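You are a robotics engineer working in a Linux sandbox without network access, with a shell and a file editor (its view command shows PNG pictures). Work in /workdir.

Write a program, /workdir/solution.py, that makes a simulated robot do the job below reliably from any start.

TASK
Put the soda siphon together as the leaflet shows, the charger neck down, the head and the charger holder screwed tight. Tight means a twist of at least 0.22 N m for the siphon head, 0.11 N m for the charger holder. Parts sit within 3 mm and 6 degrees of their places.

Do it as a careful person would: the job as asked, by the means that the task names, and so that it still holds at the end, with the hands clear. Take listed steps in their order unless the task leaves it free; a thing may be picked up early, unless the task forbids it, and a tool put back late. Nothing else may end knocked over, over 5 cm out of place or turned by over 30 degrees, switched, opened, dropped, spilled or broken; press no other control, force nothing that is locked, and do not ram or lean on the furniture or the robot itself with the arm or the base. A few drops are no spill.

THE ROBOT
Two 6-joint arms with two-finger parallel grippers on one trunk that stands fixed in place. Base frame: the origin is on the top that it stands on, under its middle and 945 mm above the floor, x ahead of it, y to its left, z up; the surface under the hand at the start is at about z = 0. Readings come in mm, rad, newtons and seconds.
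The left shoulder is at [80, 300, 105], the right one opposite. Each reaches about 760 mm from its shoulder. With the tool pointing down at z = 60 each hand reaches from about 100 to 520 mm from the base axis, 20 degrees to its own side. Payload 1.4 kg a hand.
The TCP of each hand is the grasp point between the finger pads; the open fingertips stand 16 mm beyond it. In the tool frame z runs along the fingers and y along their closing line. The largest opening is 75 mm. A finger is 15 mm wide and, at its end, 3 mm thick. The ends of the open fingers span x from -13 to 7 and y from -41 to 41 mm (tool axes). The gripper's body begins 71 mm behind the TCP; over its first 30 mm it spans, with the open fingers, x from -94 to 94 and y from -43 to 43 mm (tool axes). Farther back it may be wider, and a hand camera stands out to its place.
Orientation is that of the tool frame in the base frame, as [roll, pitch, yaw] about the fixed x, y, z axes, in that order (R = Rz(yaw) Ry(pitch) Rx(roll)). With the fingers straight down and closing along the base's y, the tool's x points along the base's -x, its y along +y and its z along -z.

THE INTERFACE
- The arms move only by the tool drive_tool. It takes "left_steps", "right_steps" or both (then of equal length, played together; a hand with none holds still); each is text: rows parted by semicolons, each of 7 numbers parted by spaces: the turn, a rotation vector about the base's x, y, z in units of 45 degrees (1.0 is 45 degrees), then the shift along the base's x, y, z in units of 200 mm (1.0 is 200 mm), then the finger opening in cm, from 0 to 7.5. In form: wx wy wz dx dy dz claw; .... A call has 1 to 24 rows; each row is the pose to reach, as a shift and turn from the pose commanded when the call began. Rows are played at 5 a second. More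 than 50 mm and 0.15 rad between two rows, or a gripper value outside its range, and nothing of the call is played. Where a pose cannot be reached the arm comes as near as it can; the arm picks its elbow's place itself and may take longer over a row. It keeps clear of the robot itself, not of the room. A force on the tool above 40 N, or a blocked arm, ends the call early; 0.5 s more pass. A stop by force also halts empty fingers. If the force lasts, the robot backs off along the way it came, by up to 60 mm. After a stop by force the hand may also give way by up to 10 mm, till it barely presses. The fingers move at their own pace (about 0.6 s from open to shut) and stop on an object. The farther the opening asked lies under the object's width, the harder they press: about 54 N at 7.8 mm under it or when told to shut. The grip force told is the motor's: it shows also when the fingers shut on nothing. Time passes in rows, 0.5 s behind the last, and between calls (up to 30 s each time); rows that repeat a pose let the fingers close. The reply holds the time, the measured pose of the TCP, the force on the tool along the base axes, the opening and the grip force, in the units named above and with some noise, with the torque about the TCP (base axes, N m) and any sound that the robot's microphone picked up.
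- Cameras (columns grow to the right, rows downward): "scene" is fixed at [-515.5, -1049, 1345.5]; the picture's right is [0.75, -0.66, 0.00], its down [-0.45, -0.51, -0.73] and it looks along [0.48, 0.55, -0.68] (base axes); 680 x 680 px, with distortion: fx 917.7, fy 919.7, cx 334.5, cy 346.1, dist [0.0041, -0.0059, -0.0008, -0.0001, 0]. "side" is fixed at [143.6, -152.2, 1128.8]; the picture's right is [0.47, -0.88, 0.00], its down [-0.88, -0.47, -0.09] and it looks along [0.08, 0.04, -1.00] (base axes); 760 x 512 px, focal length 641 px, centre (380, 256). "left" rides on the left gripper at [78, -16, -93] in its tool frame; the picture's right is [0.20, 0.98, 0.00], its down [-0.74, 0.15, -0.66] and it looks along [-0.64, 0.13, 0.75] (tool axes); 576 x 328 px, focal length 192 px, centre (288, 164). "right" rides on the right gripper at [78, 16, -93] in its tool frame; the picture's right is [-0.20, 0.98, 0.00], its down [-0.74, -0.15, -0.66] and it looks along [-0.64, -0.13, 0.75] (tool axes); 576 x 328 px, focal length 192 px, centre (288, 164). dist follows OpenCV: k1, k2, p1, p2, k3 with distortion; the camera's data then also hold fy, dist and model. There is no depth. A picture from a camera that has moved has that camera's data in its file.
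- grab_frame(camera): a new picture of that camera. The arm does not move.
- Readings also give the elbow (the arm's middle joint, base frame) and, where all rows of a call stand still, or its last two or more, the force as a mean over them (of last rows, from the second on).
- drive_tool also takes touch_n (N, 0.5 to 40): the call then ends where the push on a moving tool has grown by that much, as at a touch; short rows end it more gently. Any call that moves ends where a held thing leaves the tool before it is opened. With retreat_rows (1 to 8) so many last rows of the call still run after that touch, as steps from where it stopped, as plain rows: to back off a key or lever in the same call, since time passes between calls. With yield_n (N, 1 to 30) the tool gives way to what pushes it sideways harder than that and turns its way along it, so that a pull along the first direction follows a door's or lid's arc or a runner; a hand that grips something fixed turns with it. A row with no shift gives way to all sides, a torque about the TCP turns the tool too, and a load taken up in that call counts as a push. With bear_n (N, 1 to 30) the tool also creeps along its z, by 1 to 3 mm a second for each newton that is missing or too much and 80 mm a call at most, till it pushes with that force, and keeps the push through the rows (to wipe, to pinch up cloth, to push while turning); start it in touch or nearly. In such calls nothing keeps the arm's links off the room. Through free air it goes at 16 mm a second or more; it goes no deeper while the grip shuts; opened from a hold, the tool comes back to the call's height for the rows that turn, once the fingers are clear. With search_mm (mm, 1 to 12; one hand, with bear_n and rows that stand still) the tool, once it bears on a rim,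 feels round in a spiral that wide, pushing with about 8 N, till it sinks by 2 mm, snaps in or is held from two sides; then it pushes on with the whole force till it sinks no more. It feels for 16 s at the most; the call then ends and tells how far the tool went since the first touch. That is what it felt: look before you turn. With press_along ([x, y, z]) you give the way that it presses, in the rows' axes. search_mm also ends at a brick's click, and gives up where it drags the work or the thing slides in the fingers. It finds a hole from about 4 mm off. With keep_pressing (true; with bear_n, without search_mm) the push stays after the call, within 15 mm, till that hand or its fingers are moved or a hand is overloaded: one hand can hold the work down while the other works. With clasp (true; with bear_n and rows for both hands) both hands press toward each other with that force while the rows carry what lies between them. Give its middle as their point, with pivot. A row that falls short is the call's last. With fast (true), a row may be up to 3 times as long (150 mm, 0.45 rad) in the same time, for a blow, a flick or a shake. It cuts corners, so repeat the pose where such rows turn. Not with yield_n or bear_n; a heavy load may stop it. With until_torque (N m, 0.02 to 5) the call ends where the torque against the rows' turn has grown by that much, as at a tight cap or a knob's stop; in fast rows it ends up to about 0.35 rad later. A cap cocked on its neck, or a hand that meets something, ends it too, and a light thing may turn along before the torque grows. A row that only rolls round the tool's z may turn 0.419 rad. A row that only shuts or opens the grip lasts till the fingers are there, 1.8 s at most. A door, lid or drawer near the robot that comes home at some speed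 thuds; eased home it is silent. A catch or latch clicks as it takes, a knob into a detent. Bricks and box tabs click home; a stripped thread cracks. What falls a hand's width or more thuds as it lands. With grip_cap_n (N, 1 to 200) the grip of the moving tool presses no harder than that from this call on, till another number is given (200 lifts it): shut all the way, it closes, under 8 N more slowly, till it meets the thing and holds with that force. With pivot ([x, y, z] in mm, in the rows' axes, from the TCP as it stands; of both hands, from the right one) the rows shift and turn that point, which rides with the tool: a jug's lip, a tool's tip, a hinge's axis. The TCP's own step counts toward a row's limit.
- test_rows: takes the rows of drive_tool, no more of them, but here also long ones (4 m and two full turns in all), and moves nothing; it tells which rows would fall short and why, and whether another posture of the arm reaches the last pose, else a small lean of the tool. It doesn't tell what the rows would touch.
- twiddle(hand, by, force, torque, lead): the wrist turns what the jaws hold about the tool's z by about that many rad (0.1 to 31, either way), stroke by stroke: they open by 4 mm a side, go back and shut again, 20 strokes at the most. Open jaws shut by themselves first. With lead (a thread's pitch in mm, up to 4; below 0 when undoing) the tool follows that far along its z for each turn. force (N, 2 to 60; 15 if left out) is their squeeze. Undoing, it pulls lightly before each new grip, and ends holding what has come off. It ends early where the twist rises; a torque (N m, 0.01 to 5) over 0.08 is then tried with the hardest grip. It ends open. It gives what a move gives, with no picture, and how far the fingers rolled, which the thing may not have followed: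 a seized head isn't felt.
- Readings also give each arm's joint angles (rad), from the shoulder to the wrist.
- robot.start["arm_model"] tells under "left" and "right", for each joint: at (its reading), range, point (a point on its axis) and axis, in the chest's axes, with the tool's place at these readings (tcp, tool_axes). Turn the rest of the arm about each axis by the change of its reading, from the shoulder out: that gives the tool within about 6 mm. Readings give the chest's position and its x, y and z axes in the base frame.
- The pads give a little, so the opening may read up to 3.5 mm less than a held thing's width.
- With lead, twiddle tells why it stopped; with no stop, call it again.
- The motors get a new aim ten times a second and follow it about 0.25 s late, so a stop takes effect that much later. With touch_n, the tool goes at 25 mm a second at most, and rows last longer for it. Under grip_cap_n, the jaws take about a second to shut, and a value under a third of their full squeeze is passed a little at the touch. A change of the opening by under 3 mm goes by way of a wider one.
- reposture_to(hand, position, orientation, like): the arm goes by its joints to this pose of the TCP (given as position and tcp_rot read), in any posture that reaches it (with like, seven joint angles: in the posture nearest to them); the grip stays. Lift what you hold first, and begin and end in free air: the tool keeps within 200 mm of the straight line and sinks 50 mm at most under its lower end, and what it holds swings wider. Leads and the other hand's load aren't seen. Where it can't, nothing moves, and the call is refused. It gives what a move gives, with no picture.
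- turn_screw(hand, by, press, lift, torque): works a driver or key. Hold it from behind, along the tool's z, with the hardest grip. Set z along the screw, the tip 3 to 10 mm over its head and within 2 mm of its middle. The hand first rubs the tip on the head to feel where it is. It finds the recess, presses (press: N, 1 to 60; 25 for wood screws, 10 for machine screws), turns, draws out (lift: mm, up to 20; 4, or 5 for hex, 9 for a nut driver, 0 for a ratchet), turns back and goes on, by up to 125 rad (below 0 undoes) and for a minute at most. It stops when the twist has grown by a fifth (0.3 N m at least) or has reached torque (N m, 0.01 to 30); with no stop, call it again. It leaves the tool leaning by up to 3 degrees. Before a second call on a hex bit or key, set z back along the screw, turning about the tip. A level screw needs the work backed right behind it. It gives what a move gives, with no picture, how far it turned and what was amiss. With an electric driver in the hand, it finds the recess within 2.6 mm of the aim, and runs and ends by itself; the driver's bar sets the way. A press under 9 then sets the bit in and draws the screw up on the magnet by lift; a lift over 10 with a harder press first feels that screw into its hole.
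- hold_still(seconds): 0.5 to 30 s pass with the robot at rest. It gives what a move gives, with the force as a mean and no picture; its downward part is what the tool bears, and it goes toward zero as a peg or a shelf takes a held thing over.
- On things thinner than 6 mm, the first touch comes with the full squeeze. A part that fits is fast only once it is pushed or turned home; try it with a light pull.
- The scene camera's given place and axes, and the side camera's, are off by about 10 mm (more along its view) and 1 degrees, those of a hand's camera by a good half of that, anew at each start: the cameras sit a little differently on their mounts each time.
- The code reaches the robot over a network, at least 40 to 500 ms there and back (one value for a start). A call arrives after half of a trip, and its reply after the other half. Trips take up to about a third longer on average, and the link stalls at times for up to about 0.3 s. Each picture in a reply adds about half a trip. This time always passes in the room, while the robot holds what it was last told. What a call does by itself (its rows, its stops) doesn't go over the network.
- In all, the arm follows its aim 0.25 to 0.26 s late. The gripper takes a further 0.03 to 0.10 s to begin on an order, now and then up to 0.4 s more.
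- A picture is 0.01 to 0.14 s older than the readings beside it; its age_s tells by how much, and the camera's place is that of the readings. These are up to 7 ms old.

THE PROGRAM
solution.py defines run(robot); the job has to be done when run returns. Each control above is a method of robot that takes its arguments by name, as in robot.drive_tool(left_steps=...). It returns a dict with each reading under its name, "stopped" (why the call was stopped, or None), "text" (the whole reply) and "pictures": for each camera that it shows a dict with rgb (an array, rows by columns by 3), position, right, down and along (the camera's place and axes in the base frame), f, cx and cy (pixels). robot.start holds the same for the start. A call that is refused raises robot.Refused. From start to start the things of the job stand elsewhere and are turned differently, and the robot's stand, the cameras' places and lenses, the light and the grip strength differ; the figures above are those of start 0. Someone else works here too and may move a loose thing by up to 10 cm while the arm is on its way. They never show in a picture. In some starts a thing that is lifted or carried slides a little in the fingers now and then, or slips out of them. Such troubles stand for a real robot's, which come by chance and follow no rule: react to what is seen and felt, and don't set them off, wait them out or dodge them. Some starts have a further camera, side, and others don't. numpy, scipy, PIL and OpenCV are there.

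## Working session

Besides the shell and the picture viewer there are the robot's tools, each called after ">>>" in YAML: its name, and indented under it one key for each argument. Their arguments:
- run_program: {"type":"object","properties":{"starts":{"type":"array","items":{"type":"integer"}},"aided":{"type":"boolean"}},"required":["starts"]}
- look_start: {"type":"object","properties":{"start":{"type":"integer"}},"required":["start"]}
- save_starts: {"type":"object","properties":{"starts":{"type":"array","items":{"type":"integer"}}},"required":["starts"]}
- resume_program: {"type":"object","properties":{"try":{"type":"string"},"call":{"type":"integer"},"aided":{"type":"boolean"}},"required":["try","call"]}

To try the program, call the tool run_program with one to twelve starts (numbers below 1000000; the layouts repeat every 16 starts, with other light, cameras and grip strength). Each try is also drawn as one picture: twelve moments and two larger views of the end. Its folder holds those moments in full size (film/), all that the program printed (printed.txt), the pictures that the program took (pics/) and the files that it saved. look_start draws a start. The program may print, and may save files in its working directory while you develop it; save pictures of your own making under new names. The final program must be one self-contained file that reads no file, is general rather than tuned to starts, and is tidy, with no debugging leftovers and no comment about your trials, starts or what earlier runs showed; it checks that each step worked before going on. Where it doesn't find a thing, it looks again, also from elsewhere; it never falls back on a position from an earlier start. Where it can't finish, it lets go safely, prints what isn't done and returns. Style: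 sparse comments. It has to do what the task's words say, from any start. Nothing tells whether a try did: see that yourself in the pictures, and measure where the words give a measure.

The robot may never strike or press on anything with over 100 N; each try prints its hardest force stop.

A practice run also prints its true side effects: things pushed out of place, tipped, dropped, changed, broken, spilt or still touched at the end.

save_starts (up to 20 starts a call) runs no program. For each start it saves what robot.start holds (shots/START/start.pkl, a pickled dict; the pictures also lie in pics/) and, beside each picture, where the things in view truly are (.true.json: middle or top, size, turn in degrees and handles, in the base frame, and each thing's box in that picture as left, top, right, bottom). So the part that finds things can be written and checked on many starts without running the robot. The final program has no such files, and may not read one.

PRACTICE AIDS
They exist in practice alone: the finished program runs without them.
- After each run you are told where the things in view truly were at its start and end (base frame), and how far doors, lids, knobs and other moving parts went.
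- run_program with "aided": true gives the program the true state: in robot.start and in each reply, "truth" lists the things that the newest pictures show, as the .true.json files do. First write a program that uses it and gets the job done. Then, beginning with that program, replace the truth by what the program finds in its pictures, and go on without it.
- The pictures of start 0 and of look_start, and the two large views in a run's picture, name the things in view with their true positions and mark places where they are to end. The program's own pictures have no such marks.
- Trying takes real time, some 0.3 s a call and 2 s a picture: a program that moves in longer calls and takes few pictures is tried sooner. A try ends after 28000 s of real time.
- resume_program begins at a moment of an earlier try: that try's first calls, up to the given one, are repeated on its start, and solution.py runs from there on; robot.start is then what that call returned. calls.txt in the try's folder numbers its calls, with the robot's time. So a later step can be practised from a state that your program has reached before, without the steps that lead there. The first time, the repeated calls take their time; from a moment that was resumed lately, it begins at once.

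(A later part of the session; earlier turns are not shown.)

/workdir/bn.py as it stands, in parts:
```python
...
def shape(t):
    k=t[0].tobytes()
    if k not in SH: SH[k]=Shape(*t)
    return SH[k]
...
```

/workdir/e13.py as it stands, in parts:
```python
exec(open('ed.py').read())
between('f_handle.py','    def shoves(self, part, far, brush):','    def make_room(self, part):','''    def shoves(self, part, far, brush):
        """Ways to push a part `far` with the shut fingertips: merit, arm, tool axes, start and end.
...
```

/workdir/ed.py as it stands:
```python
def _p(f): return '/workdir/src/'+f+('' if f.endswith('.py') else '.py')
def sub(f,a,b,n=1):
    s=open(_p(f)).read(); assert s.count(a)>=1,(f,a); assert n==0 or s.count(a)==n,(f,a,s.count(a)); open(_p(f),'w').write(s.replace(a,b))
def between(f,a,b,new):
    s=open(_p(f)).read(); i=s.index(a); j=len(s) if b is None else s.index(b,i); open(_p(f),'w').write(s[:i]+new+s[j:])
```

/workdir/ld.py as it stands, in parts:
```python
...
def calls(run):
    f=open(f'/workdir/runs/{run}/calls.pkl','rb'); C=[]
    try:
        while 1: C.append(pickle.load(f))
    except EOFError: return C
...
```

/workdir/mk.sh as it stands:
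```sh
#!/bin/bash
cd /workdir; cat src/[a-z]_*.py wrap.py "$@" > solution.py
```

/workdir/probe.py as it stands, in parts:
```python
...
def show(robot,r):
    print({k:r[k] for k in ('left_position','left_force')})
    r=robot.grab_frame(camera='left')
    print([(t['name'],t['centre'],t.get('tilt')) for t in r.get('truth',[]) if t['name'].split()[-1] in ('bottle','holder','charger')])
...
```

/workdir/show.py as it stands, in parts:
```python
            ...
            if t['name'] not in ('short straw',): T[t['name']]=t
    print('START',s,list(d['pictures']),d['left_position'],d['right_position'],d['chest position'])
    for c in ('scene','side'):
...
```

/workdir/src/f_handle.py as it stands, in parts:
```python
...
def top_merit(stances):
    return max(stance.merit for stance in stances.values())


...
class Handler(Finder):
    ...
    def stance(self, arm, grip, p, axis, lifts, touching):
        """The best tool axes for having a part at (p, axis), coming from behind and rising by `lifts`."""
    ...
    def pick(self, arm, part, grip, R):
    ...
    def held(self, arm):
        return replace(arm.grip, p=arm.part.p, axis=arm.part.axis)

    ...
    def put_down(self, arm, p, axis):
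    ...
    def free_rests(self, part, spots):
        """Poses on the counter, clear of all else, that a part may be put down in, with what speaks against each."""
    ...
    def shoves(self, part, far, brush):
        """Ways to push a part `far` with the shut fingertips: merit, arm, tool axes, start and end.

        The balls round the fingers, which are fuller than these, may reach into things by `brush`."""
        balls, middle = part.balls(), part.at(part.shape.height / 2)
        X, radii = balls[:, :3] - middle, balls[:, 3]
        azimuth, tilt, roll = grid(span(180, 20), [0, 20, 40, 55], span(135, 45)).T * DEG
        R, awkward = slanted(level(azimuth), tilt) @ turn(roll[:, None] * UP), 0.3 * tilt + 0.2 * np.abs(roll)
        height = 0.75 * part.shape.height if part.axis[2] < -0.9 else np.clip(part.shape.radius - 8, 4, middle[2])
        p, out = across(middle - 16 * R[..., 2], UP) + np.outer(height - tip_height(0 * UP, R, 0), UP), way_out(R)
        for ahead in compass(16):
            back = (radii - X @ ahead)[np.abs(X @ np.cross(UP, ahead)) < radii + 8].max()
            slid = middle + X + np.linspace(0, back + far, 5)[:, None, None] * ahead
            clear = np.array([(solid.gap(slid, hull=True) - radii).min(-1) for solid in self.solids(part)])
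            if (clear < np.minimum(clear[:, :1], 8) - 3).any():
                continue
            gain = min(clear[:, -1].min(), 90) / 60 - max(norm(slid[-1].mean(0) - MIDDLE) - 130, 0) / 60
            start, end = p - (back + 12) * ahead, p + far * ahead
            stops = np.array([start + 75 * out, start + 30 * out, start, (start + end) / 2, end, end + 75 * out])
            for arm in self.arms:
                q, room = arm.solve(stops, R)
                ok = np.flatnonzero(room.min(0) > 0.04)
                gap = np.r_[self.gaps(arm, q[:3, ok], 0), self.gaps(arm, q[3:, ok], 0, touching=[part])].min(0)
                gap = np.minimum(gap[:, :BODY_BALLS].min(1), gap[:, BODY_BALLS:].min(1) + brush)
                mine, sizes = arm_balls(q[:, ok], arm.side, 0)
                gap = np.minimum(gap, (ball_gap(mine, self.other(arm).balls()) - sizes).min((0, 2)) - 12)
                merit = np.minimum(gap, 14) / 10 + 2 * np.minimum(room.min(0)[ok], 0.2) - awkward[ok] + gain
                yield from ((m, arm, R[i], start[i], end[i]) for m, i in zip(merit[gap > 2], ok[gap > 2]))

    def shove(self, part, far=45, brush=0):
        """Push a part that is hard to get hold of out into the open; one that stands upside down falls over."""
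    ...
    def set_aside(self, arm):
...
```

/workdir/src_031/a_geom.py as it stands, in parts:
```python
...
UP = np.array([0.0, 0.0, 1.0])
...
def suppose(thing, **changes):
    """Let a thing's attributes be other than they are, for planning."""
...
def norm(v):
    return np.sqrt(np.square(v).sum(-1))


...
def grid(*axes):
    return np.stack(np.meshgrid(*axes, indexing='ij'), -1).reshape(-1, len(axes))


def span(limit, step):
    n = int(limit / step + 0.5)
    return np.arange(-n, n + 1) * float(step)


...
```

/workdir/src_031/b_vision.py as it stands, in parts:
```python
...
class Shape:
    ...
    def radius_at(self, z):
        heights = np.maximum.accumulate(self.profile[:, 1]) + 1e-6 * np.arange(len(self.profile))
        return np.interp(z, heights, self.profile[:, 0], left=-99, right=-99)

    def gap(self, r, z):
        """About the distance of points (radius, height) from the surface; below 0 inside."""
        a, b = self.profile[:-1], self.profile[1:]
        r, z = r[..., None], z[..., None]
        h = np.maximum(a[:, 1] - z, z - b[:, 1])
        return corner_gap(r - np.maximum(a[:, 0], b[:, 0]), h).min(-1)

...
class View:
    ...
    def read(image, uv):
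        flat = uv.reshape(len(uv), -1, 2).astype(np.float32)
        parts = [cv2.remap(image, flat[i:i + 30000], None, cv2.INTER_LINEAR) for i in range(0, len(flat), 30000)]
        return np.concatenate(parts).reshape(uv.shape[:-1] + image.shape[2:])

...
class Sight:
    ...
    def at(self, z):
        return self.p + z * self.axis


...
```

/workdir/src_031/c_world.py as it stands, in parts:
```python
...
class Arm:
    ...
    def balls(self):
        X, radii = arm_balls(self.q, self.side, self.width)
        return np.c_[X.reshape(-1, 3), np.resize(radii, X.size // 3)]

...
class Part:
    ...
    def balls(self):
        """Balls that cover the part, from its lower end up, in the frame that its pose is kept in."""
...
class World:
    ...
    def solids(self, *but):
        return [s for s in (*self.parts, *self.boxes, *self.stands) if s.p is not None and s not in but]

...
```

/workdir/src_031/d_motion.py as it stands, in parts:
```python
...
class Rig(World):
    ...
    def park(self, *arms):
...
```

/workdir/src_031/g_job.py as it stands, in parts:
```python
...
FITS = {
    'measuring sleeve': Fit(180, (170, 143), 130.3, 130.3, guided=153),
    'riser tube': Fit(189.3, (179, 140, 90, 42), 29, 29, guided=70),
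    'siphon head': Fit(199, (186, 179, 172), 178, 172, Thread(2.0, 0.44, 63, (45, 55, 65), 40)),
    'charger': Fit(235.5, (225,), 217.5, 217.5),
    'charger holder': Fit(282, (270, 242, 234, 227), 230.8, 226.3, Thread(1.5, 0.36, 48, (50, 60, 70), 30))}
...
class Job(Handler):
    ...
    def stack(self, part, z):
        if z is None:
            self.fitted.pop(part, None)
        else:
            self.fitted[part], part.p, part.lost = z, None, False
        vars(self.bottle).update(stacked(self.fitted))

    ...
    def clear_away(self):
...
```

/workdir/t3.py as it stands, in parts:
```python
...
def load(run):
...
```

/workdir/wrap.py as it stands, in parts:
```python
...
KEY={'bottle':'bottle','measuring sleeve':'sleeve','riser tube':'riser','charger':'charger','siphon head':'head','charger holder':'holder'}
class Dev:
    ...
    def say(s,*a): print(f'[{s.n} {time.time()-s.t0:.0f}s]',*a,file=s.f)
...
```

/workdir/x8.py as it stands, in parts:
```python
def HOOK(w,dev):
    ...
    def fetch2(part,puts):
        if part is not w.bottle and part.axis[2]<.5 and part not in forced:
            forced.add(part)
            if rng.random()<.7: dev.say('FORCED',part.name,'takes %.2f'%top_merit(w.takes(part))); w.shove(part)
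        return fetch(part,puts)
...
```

```bash
cd /workdir && python3 - <<'EOF'
exec(open('ed.py').read())
sub('f_handle.py','''        height = 0.75 * part.shape.height if part.axis[2] < -0.9 else np.clip(part.shape.radius - 8, 4, middle[2])
''','''        half = part.shape.height / 2
        height = 1.5 * half if part.axis[2] < -0.9 else max(part.shape.radius_at(half) - 8, 4)
''')
sub('f_handle.py','''        balls, middle = part.balls(), part.at(part.shape.height / 2)
        X, radii = balls[:, :3] - middle, balls[:, 3]
''','''        balls, half = part.balls(), part.shape.height / 2
        middle = part.at(half)
        X, radii = balls[:, :3] - middle, balls[:, 3]
''')
sub('f_handle.py','''        half = part.shape.height / 2
        height = 1.5''','''        height = 1.5''')
EOF
cat > x10.py <<'EOF'
def HOOK(w,dev):
    rng=np.random.default_rng(int(abs(dev.start['left_position'][0]*1000+dev.start['right_position'][1]*37))); shoves=w.shoves; mode=[0]
    def shoves2(part,far,brush):
        S=list(shoves(part,far,brush)); return S if mode[0]==0 else [(rng.uniform(0,5)+s[0],)+s[1:] for s in S]
    w.shoves=shoves2
    def assemble():
        w.survey()
        for k in rng.permutation(5)[:2]:
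            part=w.parts[1+k]
            try:
                takes=w.takes(part); (arm,grip),st=max(takes.items(),key=lambda kv:kv[1].merit-kv[0][1].cost); w.pick(arm,part,grip,st.R)
                spots=rng.permutation(grid(np.arange(130,430,20.),span(360,20),[0])); best=None
                for n,(p,axis,_) in enumerate(w.free_rests(part,spots)):
                    if axis[2]<.5:
                        with suppose(part,p=p,axis=axis): B=part.balls()
                        g=min((s.gap(B[:,:3],hull=True)-B[:,3]).min() for s in w.solids(part))
                        if g<(28 if n<1500 else 200) and w.stance(arm,w.held(arm),p+8*UP,axis,[27],[part]).merit>.2: best=p,axis; break
                if best: w.put_down(arm,*best)
                else: w.set_aside(arm)
                w.park(arm)
                for mode[0],far,brush in ((1,15,7),(0,45,0)):
                    a=np.array(dev.T[KEY[part.name]]['centre']); ok=w.shove(part,far,brush); b=np.array(dev.T[KEY[part.name]]['centre'])
                    dev.say('SHOVED',part.name,far,ok,a,b,'moved %.0f'%norm((a-b)[:2]),'takes %.2f'%top_merit(w.takes(part)))
            except Trouble as e:
                print(part.name,e); w.clear_away()
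    w.assemble=assemble
EOF
cat > x9.py <<'EOF'
def HOOK(w,dev):
    survey=w.survey
    def survey2():
        survey()
        for p in (w.sleeve,w.riser): w.stack(p,FITS[p.name].home)
    w.survey=survey2; w.to_do[:]=[w.head]; w.tighten=lambda part: None
EOF
./mk.sh x10.py && OMP_NUM_THREADS=1 timeout 500 python3 mock.py 3 1 | cut -c1-250; grep "SHOVED\|TROUBLE\|Trace" runs/m3_1/dev.txt | cut -c1-200
```

```text
3 1 [] seated 0 {} hits {'right siphon head': (np.float64(-19.4), 70), 'table': (np.float64(-0.0), 99)} sim 265 calls 131 cpu 52 unused []
        mock: lying charger [ 332. -298.    9.] -90
maxrss 248
[67 36s] SHOVED siphon head 15 True [ 254. -159.   32.] [ 254. -159.   32.] moved 0 takes 1.33
[80 40s] SHOVED siphon head 45 True [ 254. -159.   32.] [ 254. -159.   32.] moved 0 takes 1.33
[117 48s] SHOVED charger 15 True [ 332. -298.    9.] [ 332. -298.    9.] moved 0 takes 0.81
[131 52s] SHOVED charger 45 True [ 332. -298.    9.] [ 332. -298.    9.] moved 0 takes 0.73
```

>>> run_program:
  starts: [2,3,4,6,7,8,9,10,11,12]
  aided: true

```text
start 2: the program ran to its end; ended at 287 s after 138 calls; force stops 0; side effects: none; picture: runs/033_start2/film.png
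truly, at the start (base frame, mm): siphon bottle middle [238.0, -36.0, 90.0], turned -53.0 degrees; measuring sleeve middle [291.0, 232.0, 30.0], turned 17.0 degrees; riser tube middle [209.0, 149.0, 91.0], turned -77.0 degrees; gas charger middle [221.0, 101.0, 68.0], turned -77.0 degrees; siphon head middle [376.0, -100.0, 32.0], turned 8.0 degrees; charger holder middle [299.0, -319.0, 33.0], turned 35.0 degrees; leaflet middle [550.0, -340.0, 133.0], turned -89.0 degrees; parts block middle [209.0, 149.0, 26.0], turned -77.0 degrees; napkin caddy middle [725.0, 315.0, -59.0], turned -90.0 degrees
truly, at the end (base frame, mm): siphon bottle middle [238.0, -36.0, 90.0], turned -53.0 degrees; measuring sleeve middle [347.0, 134.0, 30.0], turned -16.0 degrees; riser tube middle [209.0, 149.0, 91.0], turned -77.0 degrees; gas charger middle [221.0, 101.0, 68.0], turned -77.0 degrees; siphon head middle [376.0, -100.0, 32.0], turned 8.0 degrees; charger holder middle [332.0, -273.0, 33.0], turned 8.0 degrees; parts block middle [209.0, 149.0, 26.0], turned -77.0 degrees; leaflet middle [550.0, -340.0, 133.0], turned -89.0 degrees

start 3: the program ran to its end; ended at 294 s after 146 calls; force stops 0; side effects: none; picture: runs/033_start3/film.png
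truly, at the start (base frame, mm): siphon bottle middle [293.0, -20.0, 90.0], turned -53.0 degrees; measuring sleeve middle [106.0, -37.0, 30.0], turned -32.0 degrees; riser tube middle [259.0, 168.0, 91.0], turned -70.0 degrees; gas charger middle [276.0, 121.0, 68.0], turned -70.0 degrees; siphon head middle [256.0, -189.0, 32.0], turned 67.0 degrees; charger holder middle [256.0, -316.0, 33.0], turned 59.0 degrees; leaflet middle [479.0, -330.0, 133.0], turned -84.0 degrees; parts block middle [259.0, 168.0, 26.0], turned -70.0 degrees; napkin caddy middle [675.0, 315.0, -59.0], turned -90.0 degrees; glass jar middle [813.0, 293.0, 10.0], turned -70.0 degrees
truly, at the end (base frame, mm): siphon bottle middle [293.0, -20.0, 90.0], turned -53.0 degrees; measuring sleeve middle [106.0, -37.0, 30.0], turned -32.0 degrees; riser tube middle [306.0, 300.0, 9.0], turned 9.0 degrees; gas charger middle [276.0, 121.0, 68.0], turned -70.0 degrees; siphon head middle [182.0, -83.0, 32.0], turned 95.0 degrees; charger holder middle [256.0, -316.0, 33.0], turned 59.0 degrees; leaflet middle [479.0, -330.0, 133.0], turned -84.0 degrees; parts block middle [259.0, 168.0, 26.0], turned -70.0 degrees

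start 4: the program ran to its end; ended at 283 s after 147 calls; force stops 0; side effects: none; picture: runs/033_start4/film.png
truly, at the start (base frame, mm): siphon bottle middle [244.0, -1.0, 90.0], turned -156.0 degrees; measuring sleeve middle [313.0, 121.0, 30.0], turned 167.0 degrees; riser tube middle [422.0, 216.0, 91.0], turned -90.0 degrees; gas charger middle [424.0, 168.0, 68.0], turned -86.0 degrees; siphon head middle [361.0, -64.0, 32.0], turned -113.0 degrees; charger holder middle [270.0, -137.0, 33.0], turned 24.0 degrees; parts block middle [420.0, 218.0, 26.0], turned -86.0 degrees; leaflet middle [530.0, -171.0, 133.0], turned -88.0 degrees; round tray middle [270.0, -650.0, 12.0], turned -90.0 degrees; napkin caddy middle [725.0, 415.0, -59.0], turned -90.0 degrees; short straw middle [706.0, 575.0, -52.0], turned -75.0 degrees
truly, at the end (base frame, mm): siphon bottle middle [244.0, -1.0, 90.0], turned -156.0 degrees; measuring sleeve middle [271.0, 112.0, 13.0], turned 108.0 degrees; riser tube middle [168.0, 80.0, 9.0], turned 103.0 degrees; gas charger middle [424.0, 168.0, 68.0], turned -86.0 degrees; siphon head middle [361.0, -64.0, 32.0], turned -113.0 degrees; charger holder middle [270.0, -137.0, 33.0], turned 24.0 degrees; parts block middle [420.0, 218.0, 26.0], turned -86.0 degrees; leaflet middle [530.0, -171.0, 133.0], turned -88.0 degrees; round tray middle [270.0, -650.0, 12.0], turned -90.0 degrees

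start 6: the program ran to its end; ended at 302 s after 153 calls; force stops 0; side effects: none; picture: runs/033_start6/film.png
truly, at the start (base frame, mm): siphon bottle middle [302.0, -42.0, 90.0], turned -67.0 degrees; measuring sleeve middle [180.0, -35.0, 30.0], turned 97.0 degrees; riser tube middle [171.0, 149.0, 91.0], turned -80.0 degrees; gas charger middle [179.0, 100.0, 68.0], turned -80.0 degrees; siphon head middle [127.0, -171.0, 32.0], turned -93.0 degrees; charger holder middle [266.0, -225.0, 33.0], turned 151.0 degrees; leaflet middle [479.0, -286.0, 133.0], turned -87.0 degrees; parts block middle [171.0, 149.0, 26.0], turned -80.0 degrees; napkin caddy middle [675.0, 365.0, -59.0], turned -90.0 degrees; round tray middle [220.0, -700.0, 12.0], turned -90.0 degrees; glass jar middle [813.0, 343.0, 10.0], turned -70.0 degrees
truly, at the end (base frame, mm): siphon bottle middle [302.0, -42.0, 90.0], turned -67.0 degrees; measuring sleeve middle [183.0, -69.0, 30.0], turned 45.0 degrees; riser tube middle [244.0, -134.0, 9.0], turned 171.0 degrees; gas charger middle [179.0, 100.0, 68.0], turned -80.0 degrees; siphon head middle [127.0, -171.0, 32.0], turned -93.0 degrees; charger holder middle [296.0, -210.0, 17.0], turned 150.0 degrees; leaflet middle [479.0, -286.0, 133.0], turned -87.0 degrees; parts block middle [171.0, 149.0, 26.0], turned -80.0 degrees

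start 7: the program ran to its end; ended at 300 s after 152 calls; force stops 0; side effects: none; picture: runs/033_start7/film.png
truly, at the start (base frame, mm): siphon bottle middle [359.0, -106.0, 90.0], turned 162.0 degrees; measuring sleeve middle [308.0, 19.0, 30.0], turned 73.0 degrees; riser tube middle [399.0, 188.0, 91.0], turned -66.0 degrees; gas charger middle [419.0, 142.0, 68.0], turned -66.0 degrees; siphon head middle [378.0, -259.0, 32.0], turned 95.0 degrees; charger holder middle [309.0, -218.0, 33.0], turned 124.0 degrees; parts block middle [399.0, 188.0, 26.0], turned -66.0 degrees; leaflet middle [553.0, -214.0, 133.0], turned -88.0 degrees; napkin caddy middle [725.0, 365.0, -59.0], turned -90.0 degrees; round tray middle [270.0, -700.0, 12.0], turned -90.0 degrees
truly, at the end (base frame, mm): siphon bottle middle [359.0, -106.0, 90.0], turned 162.0 degrees; measuring sleeve middle [401.0, 47.0, 30.0], turned 124.0 degrees; riser tube middle [241.0, 71.0, 9.0], turned -50.0 degrees; gas charger middle [419.0, 142.0, 68.0], turned -66.0 degrees; siphon head middle [378.0, -259.0, 32.0], turned 95.0 degrees; charger holder middle [309.0, -218.0, 33.0], turned 124.0 degrees; parts block middle [399.0, 188.0, 26.0], turned -66.0 degrees; leaflet middle [553.0, -214.0, 133.0], turned -88.0 degrees

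start 8: the program ran to its end; ended at 239 s after 140 calls; force stops 0; side effects: none; picture: runs/033_start8/film.png
truly, at the start (base frame, mm): siphon bottle middle [284.0, -38.0, 90.0], turned -19.0 degrees; measuring sleeve middle [236.0, 350.0, 30.0], turned 17.0 degrees; riser tube middle [223.0, 223.0, 91.0], turned -63.0 degrees; gas charger middle [255.0, 181.0, 68.0], turned -52.0 degrees; siphon head middle [255.0, -250.0, 32.0], turned -77.0 degrees; charger holder middle [349.0, -160.0, 33.0], turned 104.0 degrees; leaflet middle [543.0, -256.0, 133.0], turned -89.0 degrees; parts block middle [224.0, 220.0, 26.0], turned -52.0 degrees; round tray middle [270.0, -700.0, 12.0], turned -90.0 degrees
truly, at the end (base frame, mm): siphon bottle middle [284.0, -38.0, 90.0], turned -19.0 degrees; measuring sleeve middle [236.0, 350.0, 30.0], turned 17.0 degrees; riser tube middle [325.0, -141.0, 9.0], turned -82.0 degrees; gas charger middle [255.0, 181.0, 68.0], turned -52.0 degrees; siphon head middle [237.0, -228.0, 32.0], turned -73.0 degrees; charger holder middle [349.0, -160.0, 33.0], turned 104.0 degrees; parts block middle [224.0, 220.0, 26.0], turned -52.0 degrees; leaflet middle [543.0, -256.0, 133.0], turned -89.0 degrees

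start 9: the program ran to its end; ended at 199 s after 107 calls; force stops 0; side effects: none; picture: runs/033_start9/film.png
truly, at the start (base frame, mm): siphon bottle middle [317.0, 21.0, 90.0], turned 40.0 degrees; measuring sleeve middle [143.0, 109.0, 30.0], turned -176.0 degrees; riser tube middle [339.0, 183.0, 91.0], turned -119.0 degrees; gas charger middle [314.0, 140.0, 68.0], turned -119.0 degrees; siphon head middle [132.0, -58.0, 32.0], turned 104.0 degrees; charger holder middle [349.0, -144.0, 33.0], turned 3.0 degrees; parts block middle [339.0, 183.0, 26.0], turned -119.0 degrees; leaflet middle [541.0, -218.0, 133.0], turned -89.0 degrees; round tray middle [270.0, -650.0, 12.0], turned -90.0 degrees; napkin caddy middle [725.0, 415.0, -59.0], turned -90.0 degrees
truly, at the end (base frame, mm): siphon bottle middle [317.0, 21.0, 90.0], turned 40.0 degrees; measuring sleeve middle [143.0, 109.0, 30.0], turned -176.0 degrees; riser tube middle [339.0, 183.0, 91.0], turned -119.0 degrees; gas charger middle [314.0, 139.0, 68.0], turned -119.0 degrees; siphon head middle [176.0, -89.0, 32.0], turned 46.0 degrees; charger holder middle [349.0, -144.0, 33.0], turned 3.0 degrees; parts block middle [339.0, 183.0, 26.0], turned -119.0 degrees; leaflet middle [541.0, -218.0, 133.0], turned -89.0 degrees; round tray middle [270.0, -650.0, 12.0], turned -90.0 degrees
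charger there is no place to put the charger down

start 10: the program ran to its end; ended at 277 s after 151 calls; force stops 0; side effects: none; picture: runs/033_start10/film.png
truly, at the start (base frame, mm): siphon bottle middle [261.0, 61.0, 90.0], turned -7.0 degrees; measuring sleeve middle [235.0, 206.0, 30.0], turned -28.0 degrees; riser tube middle [140.0, 171.0, 91.0], turned -105.0 degrees; gas charger middle [127.0, 123.0, 68.0], turned -105.0 degrees; siphon head middle [190.0, -81.0, 32.0], turned -73.0 degrees; charger holder middle [171.0, -256.0, 33.0], turned -90.0 degrees; leaflet middle [440.0, -178.0, 133.0], turned -93.0 degrees; parts block middle [140.0, 171.0, 26.0], turned -105.0 degrees; napkin caddy middle [625.0, 365.0, -59.0], turned -90.0 degrees; short straw middle [606.0, 525.0, -52.0], turned -75.0 degrees; short straw middle [624.0, 526.0, -51.0], turned -82.0 degrees; short straw middle [613.0, 541.0, -51.0], turned -62.0 degrees; short straw middle [632.0, 526.0, -50.0], turned -51.0 degrees; short straw middle [610.0, 550.0, -51.0], turned -52.0 degrees; short straw middle [618.0, 549.0, -52.0], turned -81.0 degrees; glass jar middle [763.0, 343.0, 10.0], turned -70.0 degrees
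truly, at the end (base frame, mm): siphon bottle middle [261.0, 61.0, 90.0], turned -7.0 degrees; measuring sleeve middle [235.0, 206.0, 30.0], turned -28.0 degrees; riser tube middle [325.0, -107.0, 9.0], turned -2.0 degrees; gas charger middle [127.0, 123.0, 68.0], turned -105.0 degrees; siphon head middle [190.0, -81.0, 32.0], turned -73.0 degrees; charger holder middle [207.0, -249.0, 33.0], turned -71.0 degrees; leaflet middle [445.0, -177.0, 133.0], turned -92.0 degrees; parts block middle [140.0, 171.0, 26.0], turned -105.0 degrees
charger holder the right hand does not get down beside the charger holder

start 11: the program ran to its end; ended at 330 s after 159 calls; force stops 0; side effects: none; picture: runs/033_start11/film.png
truly, at the start (base frame, mm): siphon bottle middle [279.0, 202.0, 90.0], turned 16.0 degrees; measuring sleeve middle [336.0, 440.0, 30.0], turned 167.0 degrees; riser tube middle [442.0, 248.0, 91.0], turned -69.0 degrees; gas charger middle [460.0, 201.0, 68.0], turned -69.0 degrees; siphon head middle [164.0, -176.0, 32.0], turned 47.0 degrees; charger holder middle [280.0, 112.0, 33.0], turned 158.0 degrees; parts block middle [443.0, 248.0, 26.0], turned -69.0 degrees; leaflet middle [553.0, -101.0, 133.0], turned -89.0 degrees; round tray middle [270.0, -550.0, 12.0], turned -90.0 degrees
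truly, at the end (base frame, mm): siphon bottle middle [279.0, 202.0, 90.0], turned 16.0 degrees; measuring sleeve middle [218.0, 313.0, 13.0], turned -88.0 degrees; riser tube middle [442.0, 248.0, 91.0], turned -69.0 degrees; gas charger middle [460.0, 201.0, 68.0], turned -69.0 degrees; siphon head middle [231.0, -117.0, 32.0], turned 53.0 degrees; charger holder middle [280.0, 112.0, 33.0], turned 158.0 degrees; parts block middle [443.0, 248.0, 26.0], turned -69.0 degrees; round tray middle [270.0, -550.0, 12.0], turned -90.0 degrees; leaflet middle [553.0, -101.0, 133.0], turned -89.0 degrees

start 12: the program ran to its end; ended at 353 s after 149 calls; force stops 0; side effects: none; picture: runs/033_start12/film.png
truly, at the start (base frame, mm): siphon bottle middle [329.0, 188.0, 90.0], turned 175.0 degrees; measuring sleeve middle [197.0, 359.0, 30.0], turned -82.0 degrees; riser tube middle [355.0, 365.0, 91.0], turned -93.0 degrees; gas charger middle [353.0, 315.0, 68.0], turned -93.0 degrees; siphon head middle [148.0, -113.0, 32.0], turned 35.0 degrees; charger holder middle [199.0, 103.0, 33.0], turned -47.0 degrees; parts block middle [355.0, 365.0, 26.0], turned -93.0 degrees; leaflet middle [531.0, -137.0, 133.0], turned -94.0 degrees; round tray middle [270.0, -550.0, 12.0], turned -90.0 degrees; napkin caddy middle [725.0, 515.0, -59.0], turned -90.0 degrees
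truly, at the end (base frame, mm): siphon bottle middle [329.0, 188.0, 90.0], turned 175.0 degrees; measuring sleeve middle [189.0, 227.0, 13.0], turned -27.0 degrees; riser tube middle [355.0, 365.0, 91.0], turned -93.0 degrees; gas charger middle [353.0, 315.0, 68.0], turned -93.0 degrees; siphon head middle [231.0, -93.0, 32.0], turned 27.0 degrees; charger holder middle [199.0, 103.0, 33.0], turned -47.0 degrees; parts block middle [355.0, 365.0, 26.0], turned -93.0 degrees; round tray middle [270.0, -550.0, 12.0], turned -90.0 degrees; leaflet middle [531.0, -137.0, 133.0], turned -94.0 degrees
```

```bash
cd /workdir; grep -H "SHOVED\|TROUBLE\|STOP\|SND" runs/033_*/dev.txt | sed 's/runs.033_//; s/.dev.txt//; s/drive.*SND/SND/' | cut -c1-190; grep -n -A14 ">> shove holder" runs/033_start10/dev.txt | cut -c1-150 | tail -32
```

```text
start10:[81 188s] SHOVED charger holder 15 True [ 193. -204.   33.] [ 207. -249.   33.] moved 47 takes 1.26
start10:[84 196s] SND right hand out of reach, approached as far as the arm can: row 2 (row 2: the arm would meet the robot's body; short by 6.0 mm and 0.0 rad)
start10:[85 197s] SND right hand out of reach, approached as far as the arm can: row 1 (row 1: the arm would meet the robot's body; short by 6.0 mm and 0.0 rad)
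start10:[86 197s] SND right hand out of reach, approached as far as the arm can: row 1 (row 1: the arm would meet the robot's body; short by 7.0 mm and 0.0 rad)
start10:[87 198s] SND right hand out of reach, approached as far as the arm can: row 1 (row 1: the arm would meet the robot's body; short by 7.0 mm and 0.0 rad)
start10:[89 201s] TROUBLE shove the right hand does not get down beside the charger holder
start10:[138 290s] SHOVED riser tube 15 True [ 318. -108.    9.] [ 286. -108.    9.] moved 32 takes 1.25
start10:[151 323s] SHOVED riser tube 45 True [ 286. -108.    9.] [ 325. -107.    9.] moved 39 takes 0.40
start11:[84 204s] SHOVED measuring sleeve 15 True [308. 369.  30.] [218. 364.  14.] moved 90 takes 1.25
start11:[98 237s] SHOVED measuring sleeve 45 True [218. 364.  14.] [218. 313.  13.] moved 51 takes 1.26
start11:[145 338s] SHOVED siphon head 15 True [ 165. -159.   32.] [ 160. -121.   32.] moved 38 takes 1.33
start11:[159 378s] SHOVED siphon head 45 True [ 160. -121.   32.] [ 231. -117.   32.] moved 71 takes 1.34
start12:[76 204s] SHOVED measuring sleeve 15 True [212. 356.  30.] [208. 306.  14.] moved 50 takes 1.19
start12:[91 245s] SHOVED measuring sleeve 45 True [208. 306.  14.] [189. 227.  13.] moved 81 takes 1.22
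start12:[134 348s] SHOVED siphon head 15 True [ 167. -125.   32.] [165. -80.  32.] moved 45 takes 1.33
start12:[149 391s] SHOVED siphon head 45 True [165. -80.  32.] [231. -93.  32.] moved 67 takes 1.33
start2:[74 196s] SHOVED measuring sleeve 15 True [297. 200.  30.] [321. 185.  30.] moved 28 takes 1.31
start2:[87 232s] SHOVED measuring sleeve 45 True [321. 185.  30.] [347. 134.  30.] moved 57 takes 1.31
start2:[124 314s] SHOVED charger holder 15 True [ 293. -361.   33.] [ 300. -332.   33.] moved 30 takes 1.34
start2:[138 352s] SHOVED charger holder 45 True [ 300. -332.   33.] [ 332. -273.   33.] moved 67 takes 1.33
start3:[76 193s] SHOVED riser tube 15 True [306. 336.   9.] [318. 330.   9.] moved 13 takes 1.25
start3:[92 232s] SHOVED riser tube 45 True [318. 330.   9.] [306. 300.   9.] moved 32 takes 1.24
start3:[131 317s] SHOVED siphon head 15 True [ 252. -164.   32.] [ 224. -136.   32.] moved 40 takes 1.33
start3:[146 358s] SHOVED siphon head 45 True [ 224. -136.   32.] [182. -83.  32.] moved 68 takes 1.33
start4:[47 120s] SND left hand out of reach, approached as far as the arm can: row 9 (row 9: the arm would meet the robot's body; short by 3.0 mm and 0.035 rad)
start4:[49 122s] SND left hand out of reach, approached as far as the arm can: row 1 (row 1: the arm would meet the robot's body; short by 6.0 mm and 0.0 rad)
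start4:[50 123s] SND left hand out of reach, approached as far as the arm can: row 1 (row 1: the arm would meet the robot's body; short by 6.0 mm and 0.0 rad)
start4:[51 124s] SND left hand out of reach, approached as far as the arm can: row 1 (row 1: the arm would meet the robot's body; short by 7.0 mm and 0.0 rad)
start4:[52 125s] SND left hand out of reach, approached as far as the arm can: row 1 (row 1: the arm would meet the robot's body; short by 6.0 mm and 0.0 rad)
start4:[54 128s] SND left hand out of reach, approached as far as the arm can: row 1 (row 1: the arm would meet the robot's body; short by 8.0 mm and 0.0 rad)
start4:[55 129s] SND left hand out of reach, approached as far as the arm can: row 1 (row 1: the arm would meet the robot's body; short by 8.0 mm and 0.0 rad)
start4:[56 131s] SND left hand out of reach, approached as far as the arm can: row 1 (row 1: the arm would meet the robot's body; short by 8.0 mm and 0.0 rad)
start4:[57 132s] SND left hand out of reach, approached as far as the arm can: row 1 (row 1: the arm would meet the robot's body; short by 7.0 mm and 0.0 rad)
start4:[78 179s] SHOVED riser tube 15 True [151. 163.   9.] [153. 135.   9.] moved 28 takes 1.24
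start4:[93 216s] SHOVED riser tube 45 True [153. 135.   9.] [167.  82.   9.] moved 55 takes 1.22
start4:[133 297s] SHOVED measuring sleeve 15 True [330. 159.  30.] [246. 141.  14.] moved 86 takes 1.25
start4:[147 334s] SHOVED measuring sleeve 45 True [246. 141.  14.] [271. 112.  13.] moved 38 takes 1.26
start6:[79 185s] SHOVED riser tube 15 True [ 228. -262.    9.] [ 217. -153.    9.] moved 110 takes 1.07
start6:[94 220s] SHOVED riser tube 45 True [ 217. -153.    9.] [ 244. -134.    9.] moved 33 takes 1.28
start6:[137 316s] SHOVED measuring sleeve 15 True [140.  -3.  30.] [159. -21.  30.] moved 26 takes 1.30
start6:[153 360s] SHOVED measuring sleeve 45 True [159. -21.  30.] [183. -69.  30.] moved 54 takes 1.33
start7:[82 197s] SHOVED riser tube 15 True [255.  17.   9.] [240.  33.   9.] moved 22 takes 1.26
start7:[97 234s] SHOVED riser tube 45 True [240.  33.   9.] [241.  71.   9.] moved 38 takes 1.24
start7:[138 320s] SHOVED measuring sleeve 15 True [373.  33.  30.] [347.  25.  30.] moved 27 takes 1.33
start7:[152 359s] SHOVED measuring sleeve 45 True [347.  25.  30.] [401.  47.  30.] moved 58 takes 1.29
start8:[77 180s] SHOVED siphon head 15 True [ 324. -277.   32.] [ 287. -274.   32.] moved 37 takes 1.33
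start8:[89 213s] SHOVED siphon head 45 True [ 287. -274.   32.] [ 237. -228.   32.] moved 68 takes 1.30
start8:[140 305s] SHOVED riser tube 15 True [ 326. -137.    9.] [ 325. -141.    9.] moved 4 takes 0.80
start8:[140 306s] SHOVED riser tube 45 False [ 325. -141.    9.] [ 325. -141.    9.] moved 0 takes 0.80
start9:[75 177s] SHOVED siphon head 15 True [129. -77.  32.] [137. -39.  32.] moved 39 takes 1.33
start9:[90 214s] SHOVED siphon head 45 True [137. -39.  32.] [176. -89.  32.] moved 63 takes 1.34
91:[64 147s] >> shove holder 15 7 t=112
92-[65 152s] drive r 10 d [-117.6  162.8 -199.6] w18  P [ 164.3 -169.4  103.9] F [ 1.5 -0.2  0. ] Tz 0.02 0.04 g 0.1 35.2  
93-[66 155s] drive r 7 d [ 20.   -8.3 -45.7] w1  P [ 181.2 -174.8   54.7] F [-1.2 -0.3  1. ] Tz -0.01 0.01 g 0.1 35.3  
94-[67 155s] drive r 1 d [ 1.3 -1.   0.4] w0  P [ 182.3 -176.3   55. ] F [-1.   1.1  0.5] Tz -0.04 0.04 g 0.1 35.5  
95-[68 157s] drive r 4 d [ 10.5  -4.7 -22.2] w0  P [ 194.  -179.8   34.7] F [-0.5 -0.4  0.5] Tz 0.0 0.02 g 0.1 35.1  
96-[69 158s] drive r 1 d [-0.6 -1.  -1.2] w0  P [ 192.9 -180.5   32.2] F [0.6 2.3 0.9] Tz -0.04 0.04 g 0.1 34.8  
97-[70 160s] drive r 10 d [ 14.5 -43.4  -0.9] w1  P [ 209.1 -225.2   31.9] F [-0.4  1.5  0.7] Tz -0.04 0.0 g 0.1 35.3  
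98-[71 163s] drive r 5 d [-27.9  12.2  68.3] w1  P [ 181.3 -215.4   97.6] F [ 0.  -2.1 -3. ] Tz -0.01 0.05 g 0.1 34.7  
99-[72 165s] drive r 9 d [  91.1 -123.4  196.9] w18  P [ 269.6 -336.7  293.5] F [0.1 1.3 0.3] Tz -0.07 0.03 g 0.1 35.4  
100-[72 165s] >> locate holder t=130
101-[73 168s] drive r 12 d [ 19.8  30.3 -23.3] w80  P [ 290.7 -307.2  272.4] F [2.  1.9 2.6] Tz -0.02 0.05 g 75.3 0.0  
102-[74 171s] drive r 12 d [-26.1  63.5 -86.7] w79  P [ 267.3 -243.9  187.6] F [ 0.5 -1.4  0.5] Tz -0.03 0.04 g 75.3 0.1  
103-[76 176s] drive r 14 d [-28.6  15.1  68.7] w96  P [ 235.7 -228.9  253.7] F [0.3 0.6 0. ] Tz 0.0 0.0 g 75.3 0.0  
104-[77 179s] drive r 13 d [ -4.6  15.  -11.6] w87  P [ 232.2 -213.1  243.7] F [-0.1  0.  -1.4] Tz 0.04 0.01 g 75.3 0.0  
105-[78 181s] drive r 13 d [-25.1  30.5 -70.5] w88  P [ 206.7 -182.9  172.5] F [1.4 0.6 1.2] Tz 0.0 -0.02 g 75.3 0.1  
--
113:[81 188s] >> shove holder 45 0 t=152
114-[82 193s] drive r 10 d [-105.1   54.3 -199.7] w38  P [ 166.6 -283.9   97.5] F [1.  0.6 0.7] Tz -0.04 0.02 g 0.0 37.6  
115-[83 194s] drive r 7 d [ 11.6   3.9 -48.6] w0  P [ 177.5 -278.9   49. ] F [0.6 0.  0.8] Tz -0.02 -0.01 g 0.0 37.9  
116-[84 196s] drive r 4 d [  6.5   1.8 -24.7] w0  P [ 179.7 -277.7   43.1] F [-0.1 -1.6  0.9] Tz 0.03 0.03 g 0.0 37.0  SND right hand out of reach, ap
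117-[85 197s] drive r 3 d [  4.6   0.6 -19.1] w0  P [ 179.7 -277.7   43. ] F [-0.1 -0.4  0. ] Tz 0.03 -0.01 g 0.0 37.6  SND right hand out of reach, a
118-[86 197s] drive r 3 d [  4.6   0.6 -19.1] w0  P [ 179.6 -277.7   43. ] F [ 0.1 -0.7  0.9] Tz 0.01 0.01 g 0.0 38.1  SND right hand out of reach, ap
119-[87 198s] drive r 3 d [  4.6   0.6 -19.1] w0  P [ 179.6 -277.7   43. ] F [-0.3 -0.8  1. ] Tz 0.04 0.03 g 0.0 37.6  SND right hand out of reach, ap
120-[88 199s] drive r 5 d [-16.8  -5.7  73. ] w0  P [ 162.8 -284.7  111.5] F [ 0.3  1.2 -1.3] Tz 0.01 0.06 g 0.0 37.4  
121-[89 201s] drive r 9 d [108.9 -52.6 180.1] w37  P [ 270.1 -336.2  291. ] F [-0.8  0.1 -1.1] Tz 0.02 0.01 g 0.0 38.0  
122-[89 201s] TROUBLE shove the right hand does not get down beside the charger holder
123-[89 201s] >> clear_away t=167
124-[90 202s] drive r 1 d [ 0.1 -0.   0.9] w0  P [ 270.5 -336.3  293.3] F [ 0.2  0.8 -1.4] Tz -0.03 0.04 g 75.2 0.1  
125-[90 202s] >> pick right tube 165/55 az81 t=168
126-[90 202s] >> approach right tube 165/55 az81 t=168
127-[91 205s] drive r 9 d [-22.8 202.5 -30.9] w58  P [ 246.2 -133.9  262.2] F [0.  0.4 0.1] Tz 0.03 0.04 g 56.9 0.1  
```

```bash
cd /workdir && grep -n -A40 ">> pick left charger\|>> pick right charger" runs/033_start9/dev.txt | cut -c1-170 | head -50; echo ....; grep -A22 ">> shove tube 45" runs/033_start10/dev.txt | cut -c1-150 | head -12; python3 - <<'EOF'
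import pickle
f=open('/workdir/runs/033_start10/calls.pkl','rb'); last=None
for i in range(152):
    n,k,r=pickle.load(f)
    for t in r.get('truth',[]):
        if t['name']=='leaflet' and t['centre']!=last: last=t['centre']; print(i,t['centre'],t.get('size'))
EOF
```

```text
131:[90 214s] >> pick left charger 52/50 az21 t=173
132-[90 214s] >> approach left charger 52/50 az21 t=173
133-[91 216s] drive l 9 d [   9.7 -200.6 -157.2] w23  P [288.6 129.2 141. ] F [0.8 0.1 0.2] Tz -0.01 0.0 g 46.1 0.1  
134-[92 217s]    see l charger True q0.84 n55 sh [-0.5  1.2  1.5] rot [-1.1 -0.5  0. ] est [319.6 141.9  67.9] [ 1.5 -0.5] true [314.0, 140.0, 68.0] 0 s1.1
135-[93 219s] drive l 6 d [ 20.7  11.5 -35.4] w1  P [309.1 139.4 105.2] F [ 0.3 -0.6  1.1] Tz -0.03 -0.02 g 46.1 0.1  
136-[94 220s]    see l charger True q0.77 n64 sh [-0.8 -0.2 -4.9] rot [-0.4 -0.1  0. ] est [321.6 141.4  67.7] [ 1.5 -0. ] true [314.0, 140.0, 68.0] 0 s3.0
137-[95 221s] drive l 4 d [ 10.2   5.5 -23.7] w1  P [319.3 145.1  82.8] F [ 0.5 -0.7  0.3] Tz 0.02 -0.03 g 46.1 0.1  
138-[96 223s]    see l charger True q0.75 n78 sh [ 0.  -1.5  5.5] rot [ 0.2 -0.5 -0. ] est [319.7 141.1  67.8] [ 1.5 -0.4] true [314.0, 140.0, 68.0] 0 s3.6
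139-[97 223s] drive l 1 d [ 0.4 -1.3  4.6] w1  P [318.3 144.7  82.8] F [ 0.8 -1.5 -0.4] Tz 0.0 0.0 g 46.1 0.1  
140-[98 224s] drive l 1 d [ 0.6 -0.5  2.6] w0  P [319.7 144.2  84.8] F [ 0.3  1.5 -1. ] Tz -0.01 -0.03 g 46.1 0.1  
141-[99 225s]    see l charger True q0.74 n78 sh [-1.4 -1.1  0.1] rot [ 0.2 -0.3 -0. ] est [319.5 140.8  67.8] [ 1.5 -0.4] true [314.0, 140.0, 68.0] 0 s0.6
142-[100 227s] drive l 2 d [ 0. -0.  0.] w0 {'grip_cap_n': 15} P [320.4 143.   87.1] F [0.  0.4 0.6] Tz 0.0 0.01 g 17.2 14.8  
143-[101 229s]    see l charger True q0.86 n31 sh [-0.1  0.4  0.9] rot [ 0.7  0.5 -0. ] est [319.6 140.3  68.7] [ 1.9 -0.6] true [315.0, 140.0, 68.0] 1 s1.0
144-[102 231s] drive l 6 d [ 1.  -0.9 53.8] w0  P [320.2 143.4 136.6] F [-0.3  0.8 -1. ] Tz -0.01 0.01 g 17.2 14.5  
145-[103 232s]    see l charger True q0.63 n71 sh [ 0.5  0.5 -2.4] rot [ 1.6 -4.  -0.1] est [318.9 140.2 116.6] [-0.4 -1.6] true [314.0, 140.0, 118.0] 1 s2.8
146-[103 237s] >> clear_away t=186
147-[103 240s] >> let_go left t=186
148-[104 247s] drive l 1 d [-0.6  0.3 -3.7] w0  P [320.5 143.7 136.8] F [ 0.5  0.8 -0.6] Tz 0.01 -0.03 g 17.2 14.8  
149-[105 249s] drive l 2 d [0. 0. 0.] w0  P [320.6 143.8 136.8] F [ 0.2 -0.5  0.4] Tz -0.02 -0.02 g 46.2 0.1  
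150-[106 250s] drive l 3 d [-24.2 -10.4  42.2] w0  P [297.2 133.7 178.3] F [-0.2  1.5 -1.4] Tz 0.0 -0.03 g 46.2 0.0  
151-[106 250s] << let_go charger
152-[107 252s] drive l 8 d [-19.4 196.4 117.9] w23  P [277.  329.1 295.5] F [ 1.3 -1.6  1.5] Tz 0.04 -0.01 g 75.0 0.0  
153-[107 252s] END t=199 cpu=32
....
[138 290s] >> shove tube 45 0 t=245
[139 295s] drive r 13 d [  -9.4  183.6 -201.2] w65  P [ 263.  -155.3   99. ] F [1.7 2.  1.6] Tz -0.01 0.0 g 19.1 0.2  
[140 298s] drive r 7 d [  6.3  10.8 -49. ] w0  P [ 268.6 -143.1   50. ] F [ 0.6 -0.8  0.3] Tz 0.03 -0.01 g 0.0 9.9  
[141 299s] drive r 4 d [  2.7   4.4 -25.1] w0  P [ 271.5 -138.6   24.7] F [0.5 0.4 0.8] Tz -0.02 0.01 g 0.0 10.0  
[142 303s] drive r 15 d [50.1 51.2 -0.4] w0  P [321.5 -88.5  23.1] F [ 1.2  0.6 -0.9] Tz -0.02 0.0 g 0.0 9.5  
[143 304s] drive r 5 d [ -9.8 -16.8  71.3] w0  P [ 310.4 -103.9   91.2] F [ 0.   0.3 -0.9] Tz -0.01 0.03 g 0.0 9.1  
[144 307s] drive r 11 d [ -40.1 -234.2  203.8] w65  P [ 272.  -339.5  296. ] F [1.  0.1 2.1] Tz 0.01 0.03 g 0.0 9.2  
[144 307s] >> locate tube t=262
[145 310s] drive r 8 d [ 12.1 179.4 -53.2] w50  P [ 283.6 -161.2  243.7] F [-0.8 -0.8 -1. ] Tz 0.02 0.02 g 74.7 0.2  
[146 312s] drive r 7 d [  2.1 110.5 -70.4] w45  P [286.6 -49.6 176.7] F [-0.4 -0.2  0.7] Tz 0.02 0.01 g 74.7 0.0  
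[148 316s] drive r 10 d [-27.  -73.7  59.3] w63  P [ 258.8 -121.1  231.6] F [-1.5  0.1 -0.5] Tz -0.07 0.03 g 74.7 0.1  
[149 318s] drive r 10 d [ -17.7  -75.7 -109.4] w66  P [ 241.5 -198.   125. ] F [0.1 1.3 0.6] Tz -0.05 0.0 g 74.7 0.0  
0 [440.0, -178.0, 133.0] [420.0, 193.0, 265.0]
118 [445.0, -177.0, 133.0] [420.0, 193.0, 265.0]
```

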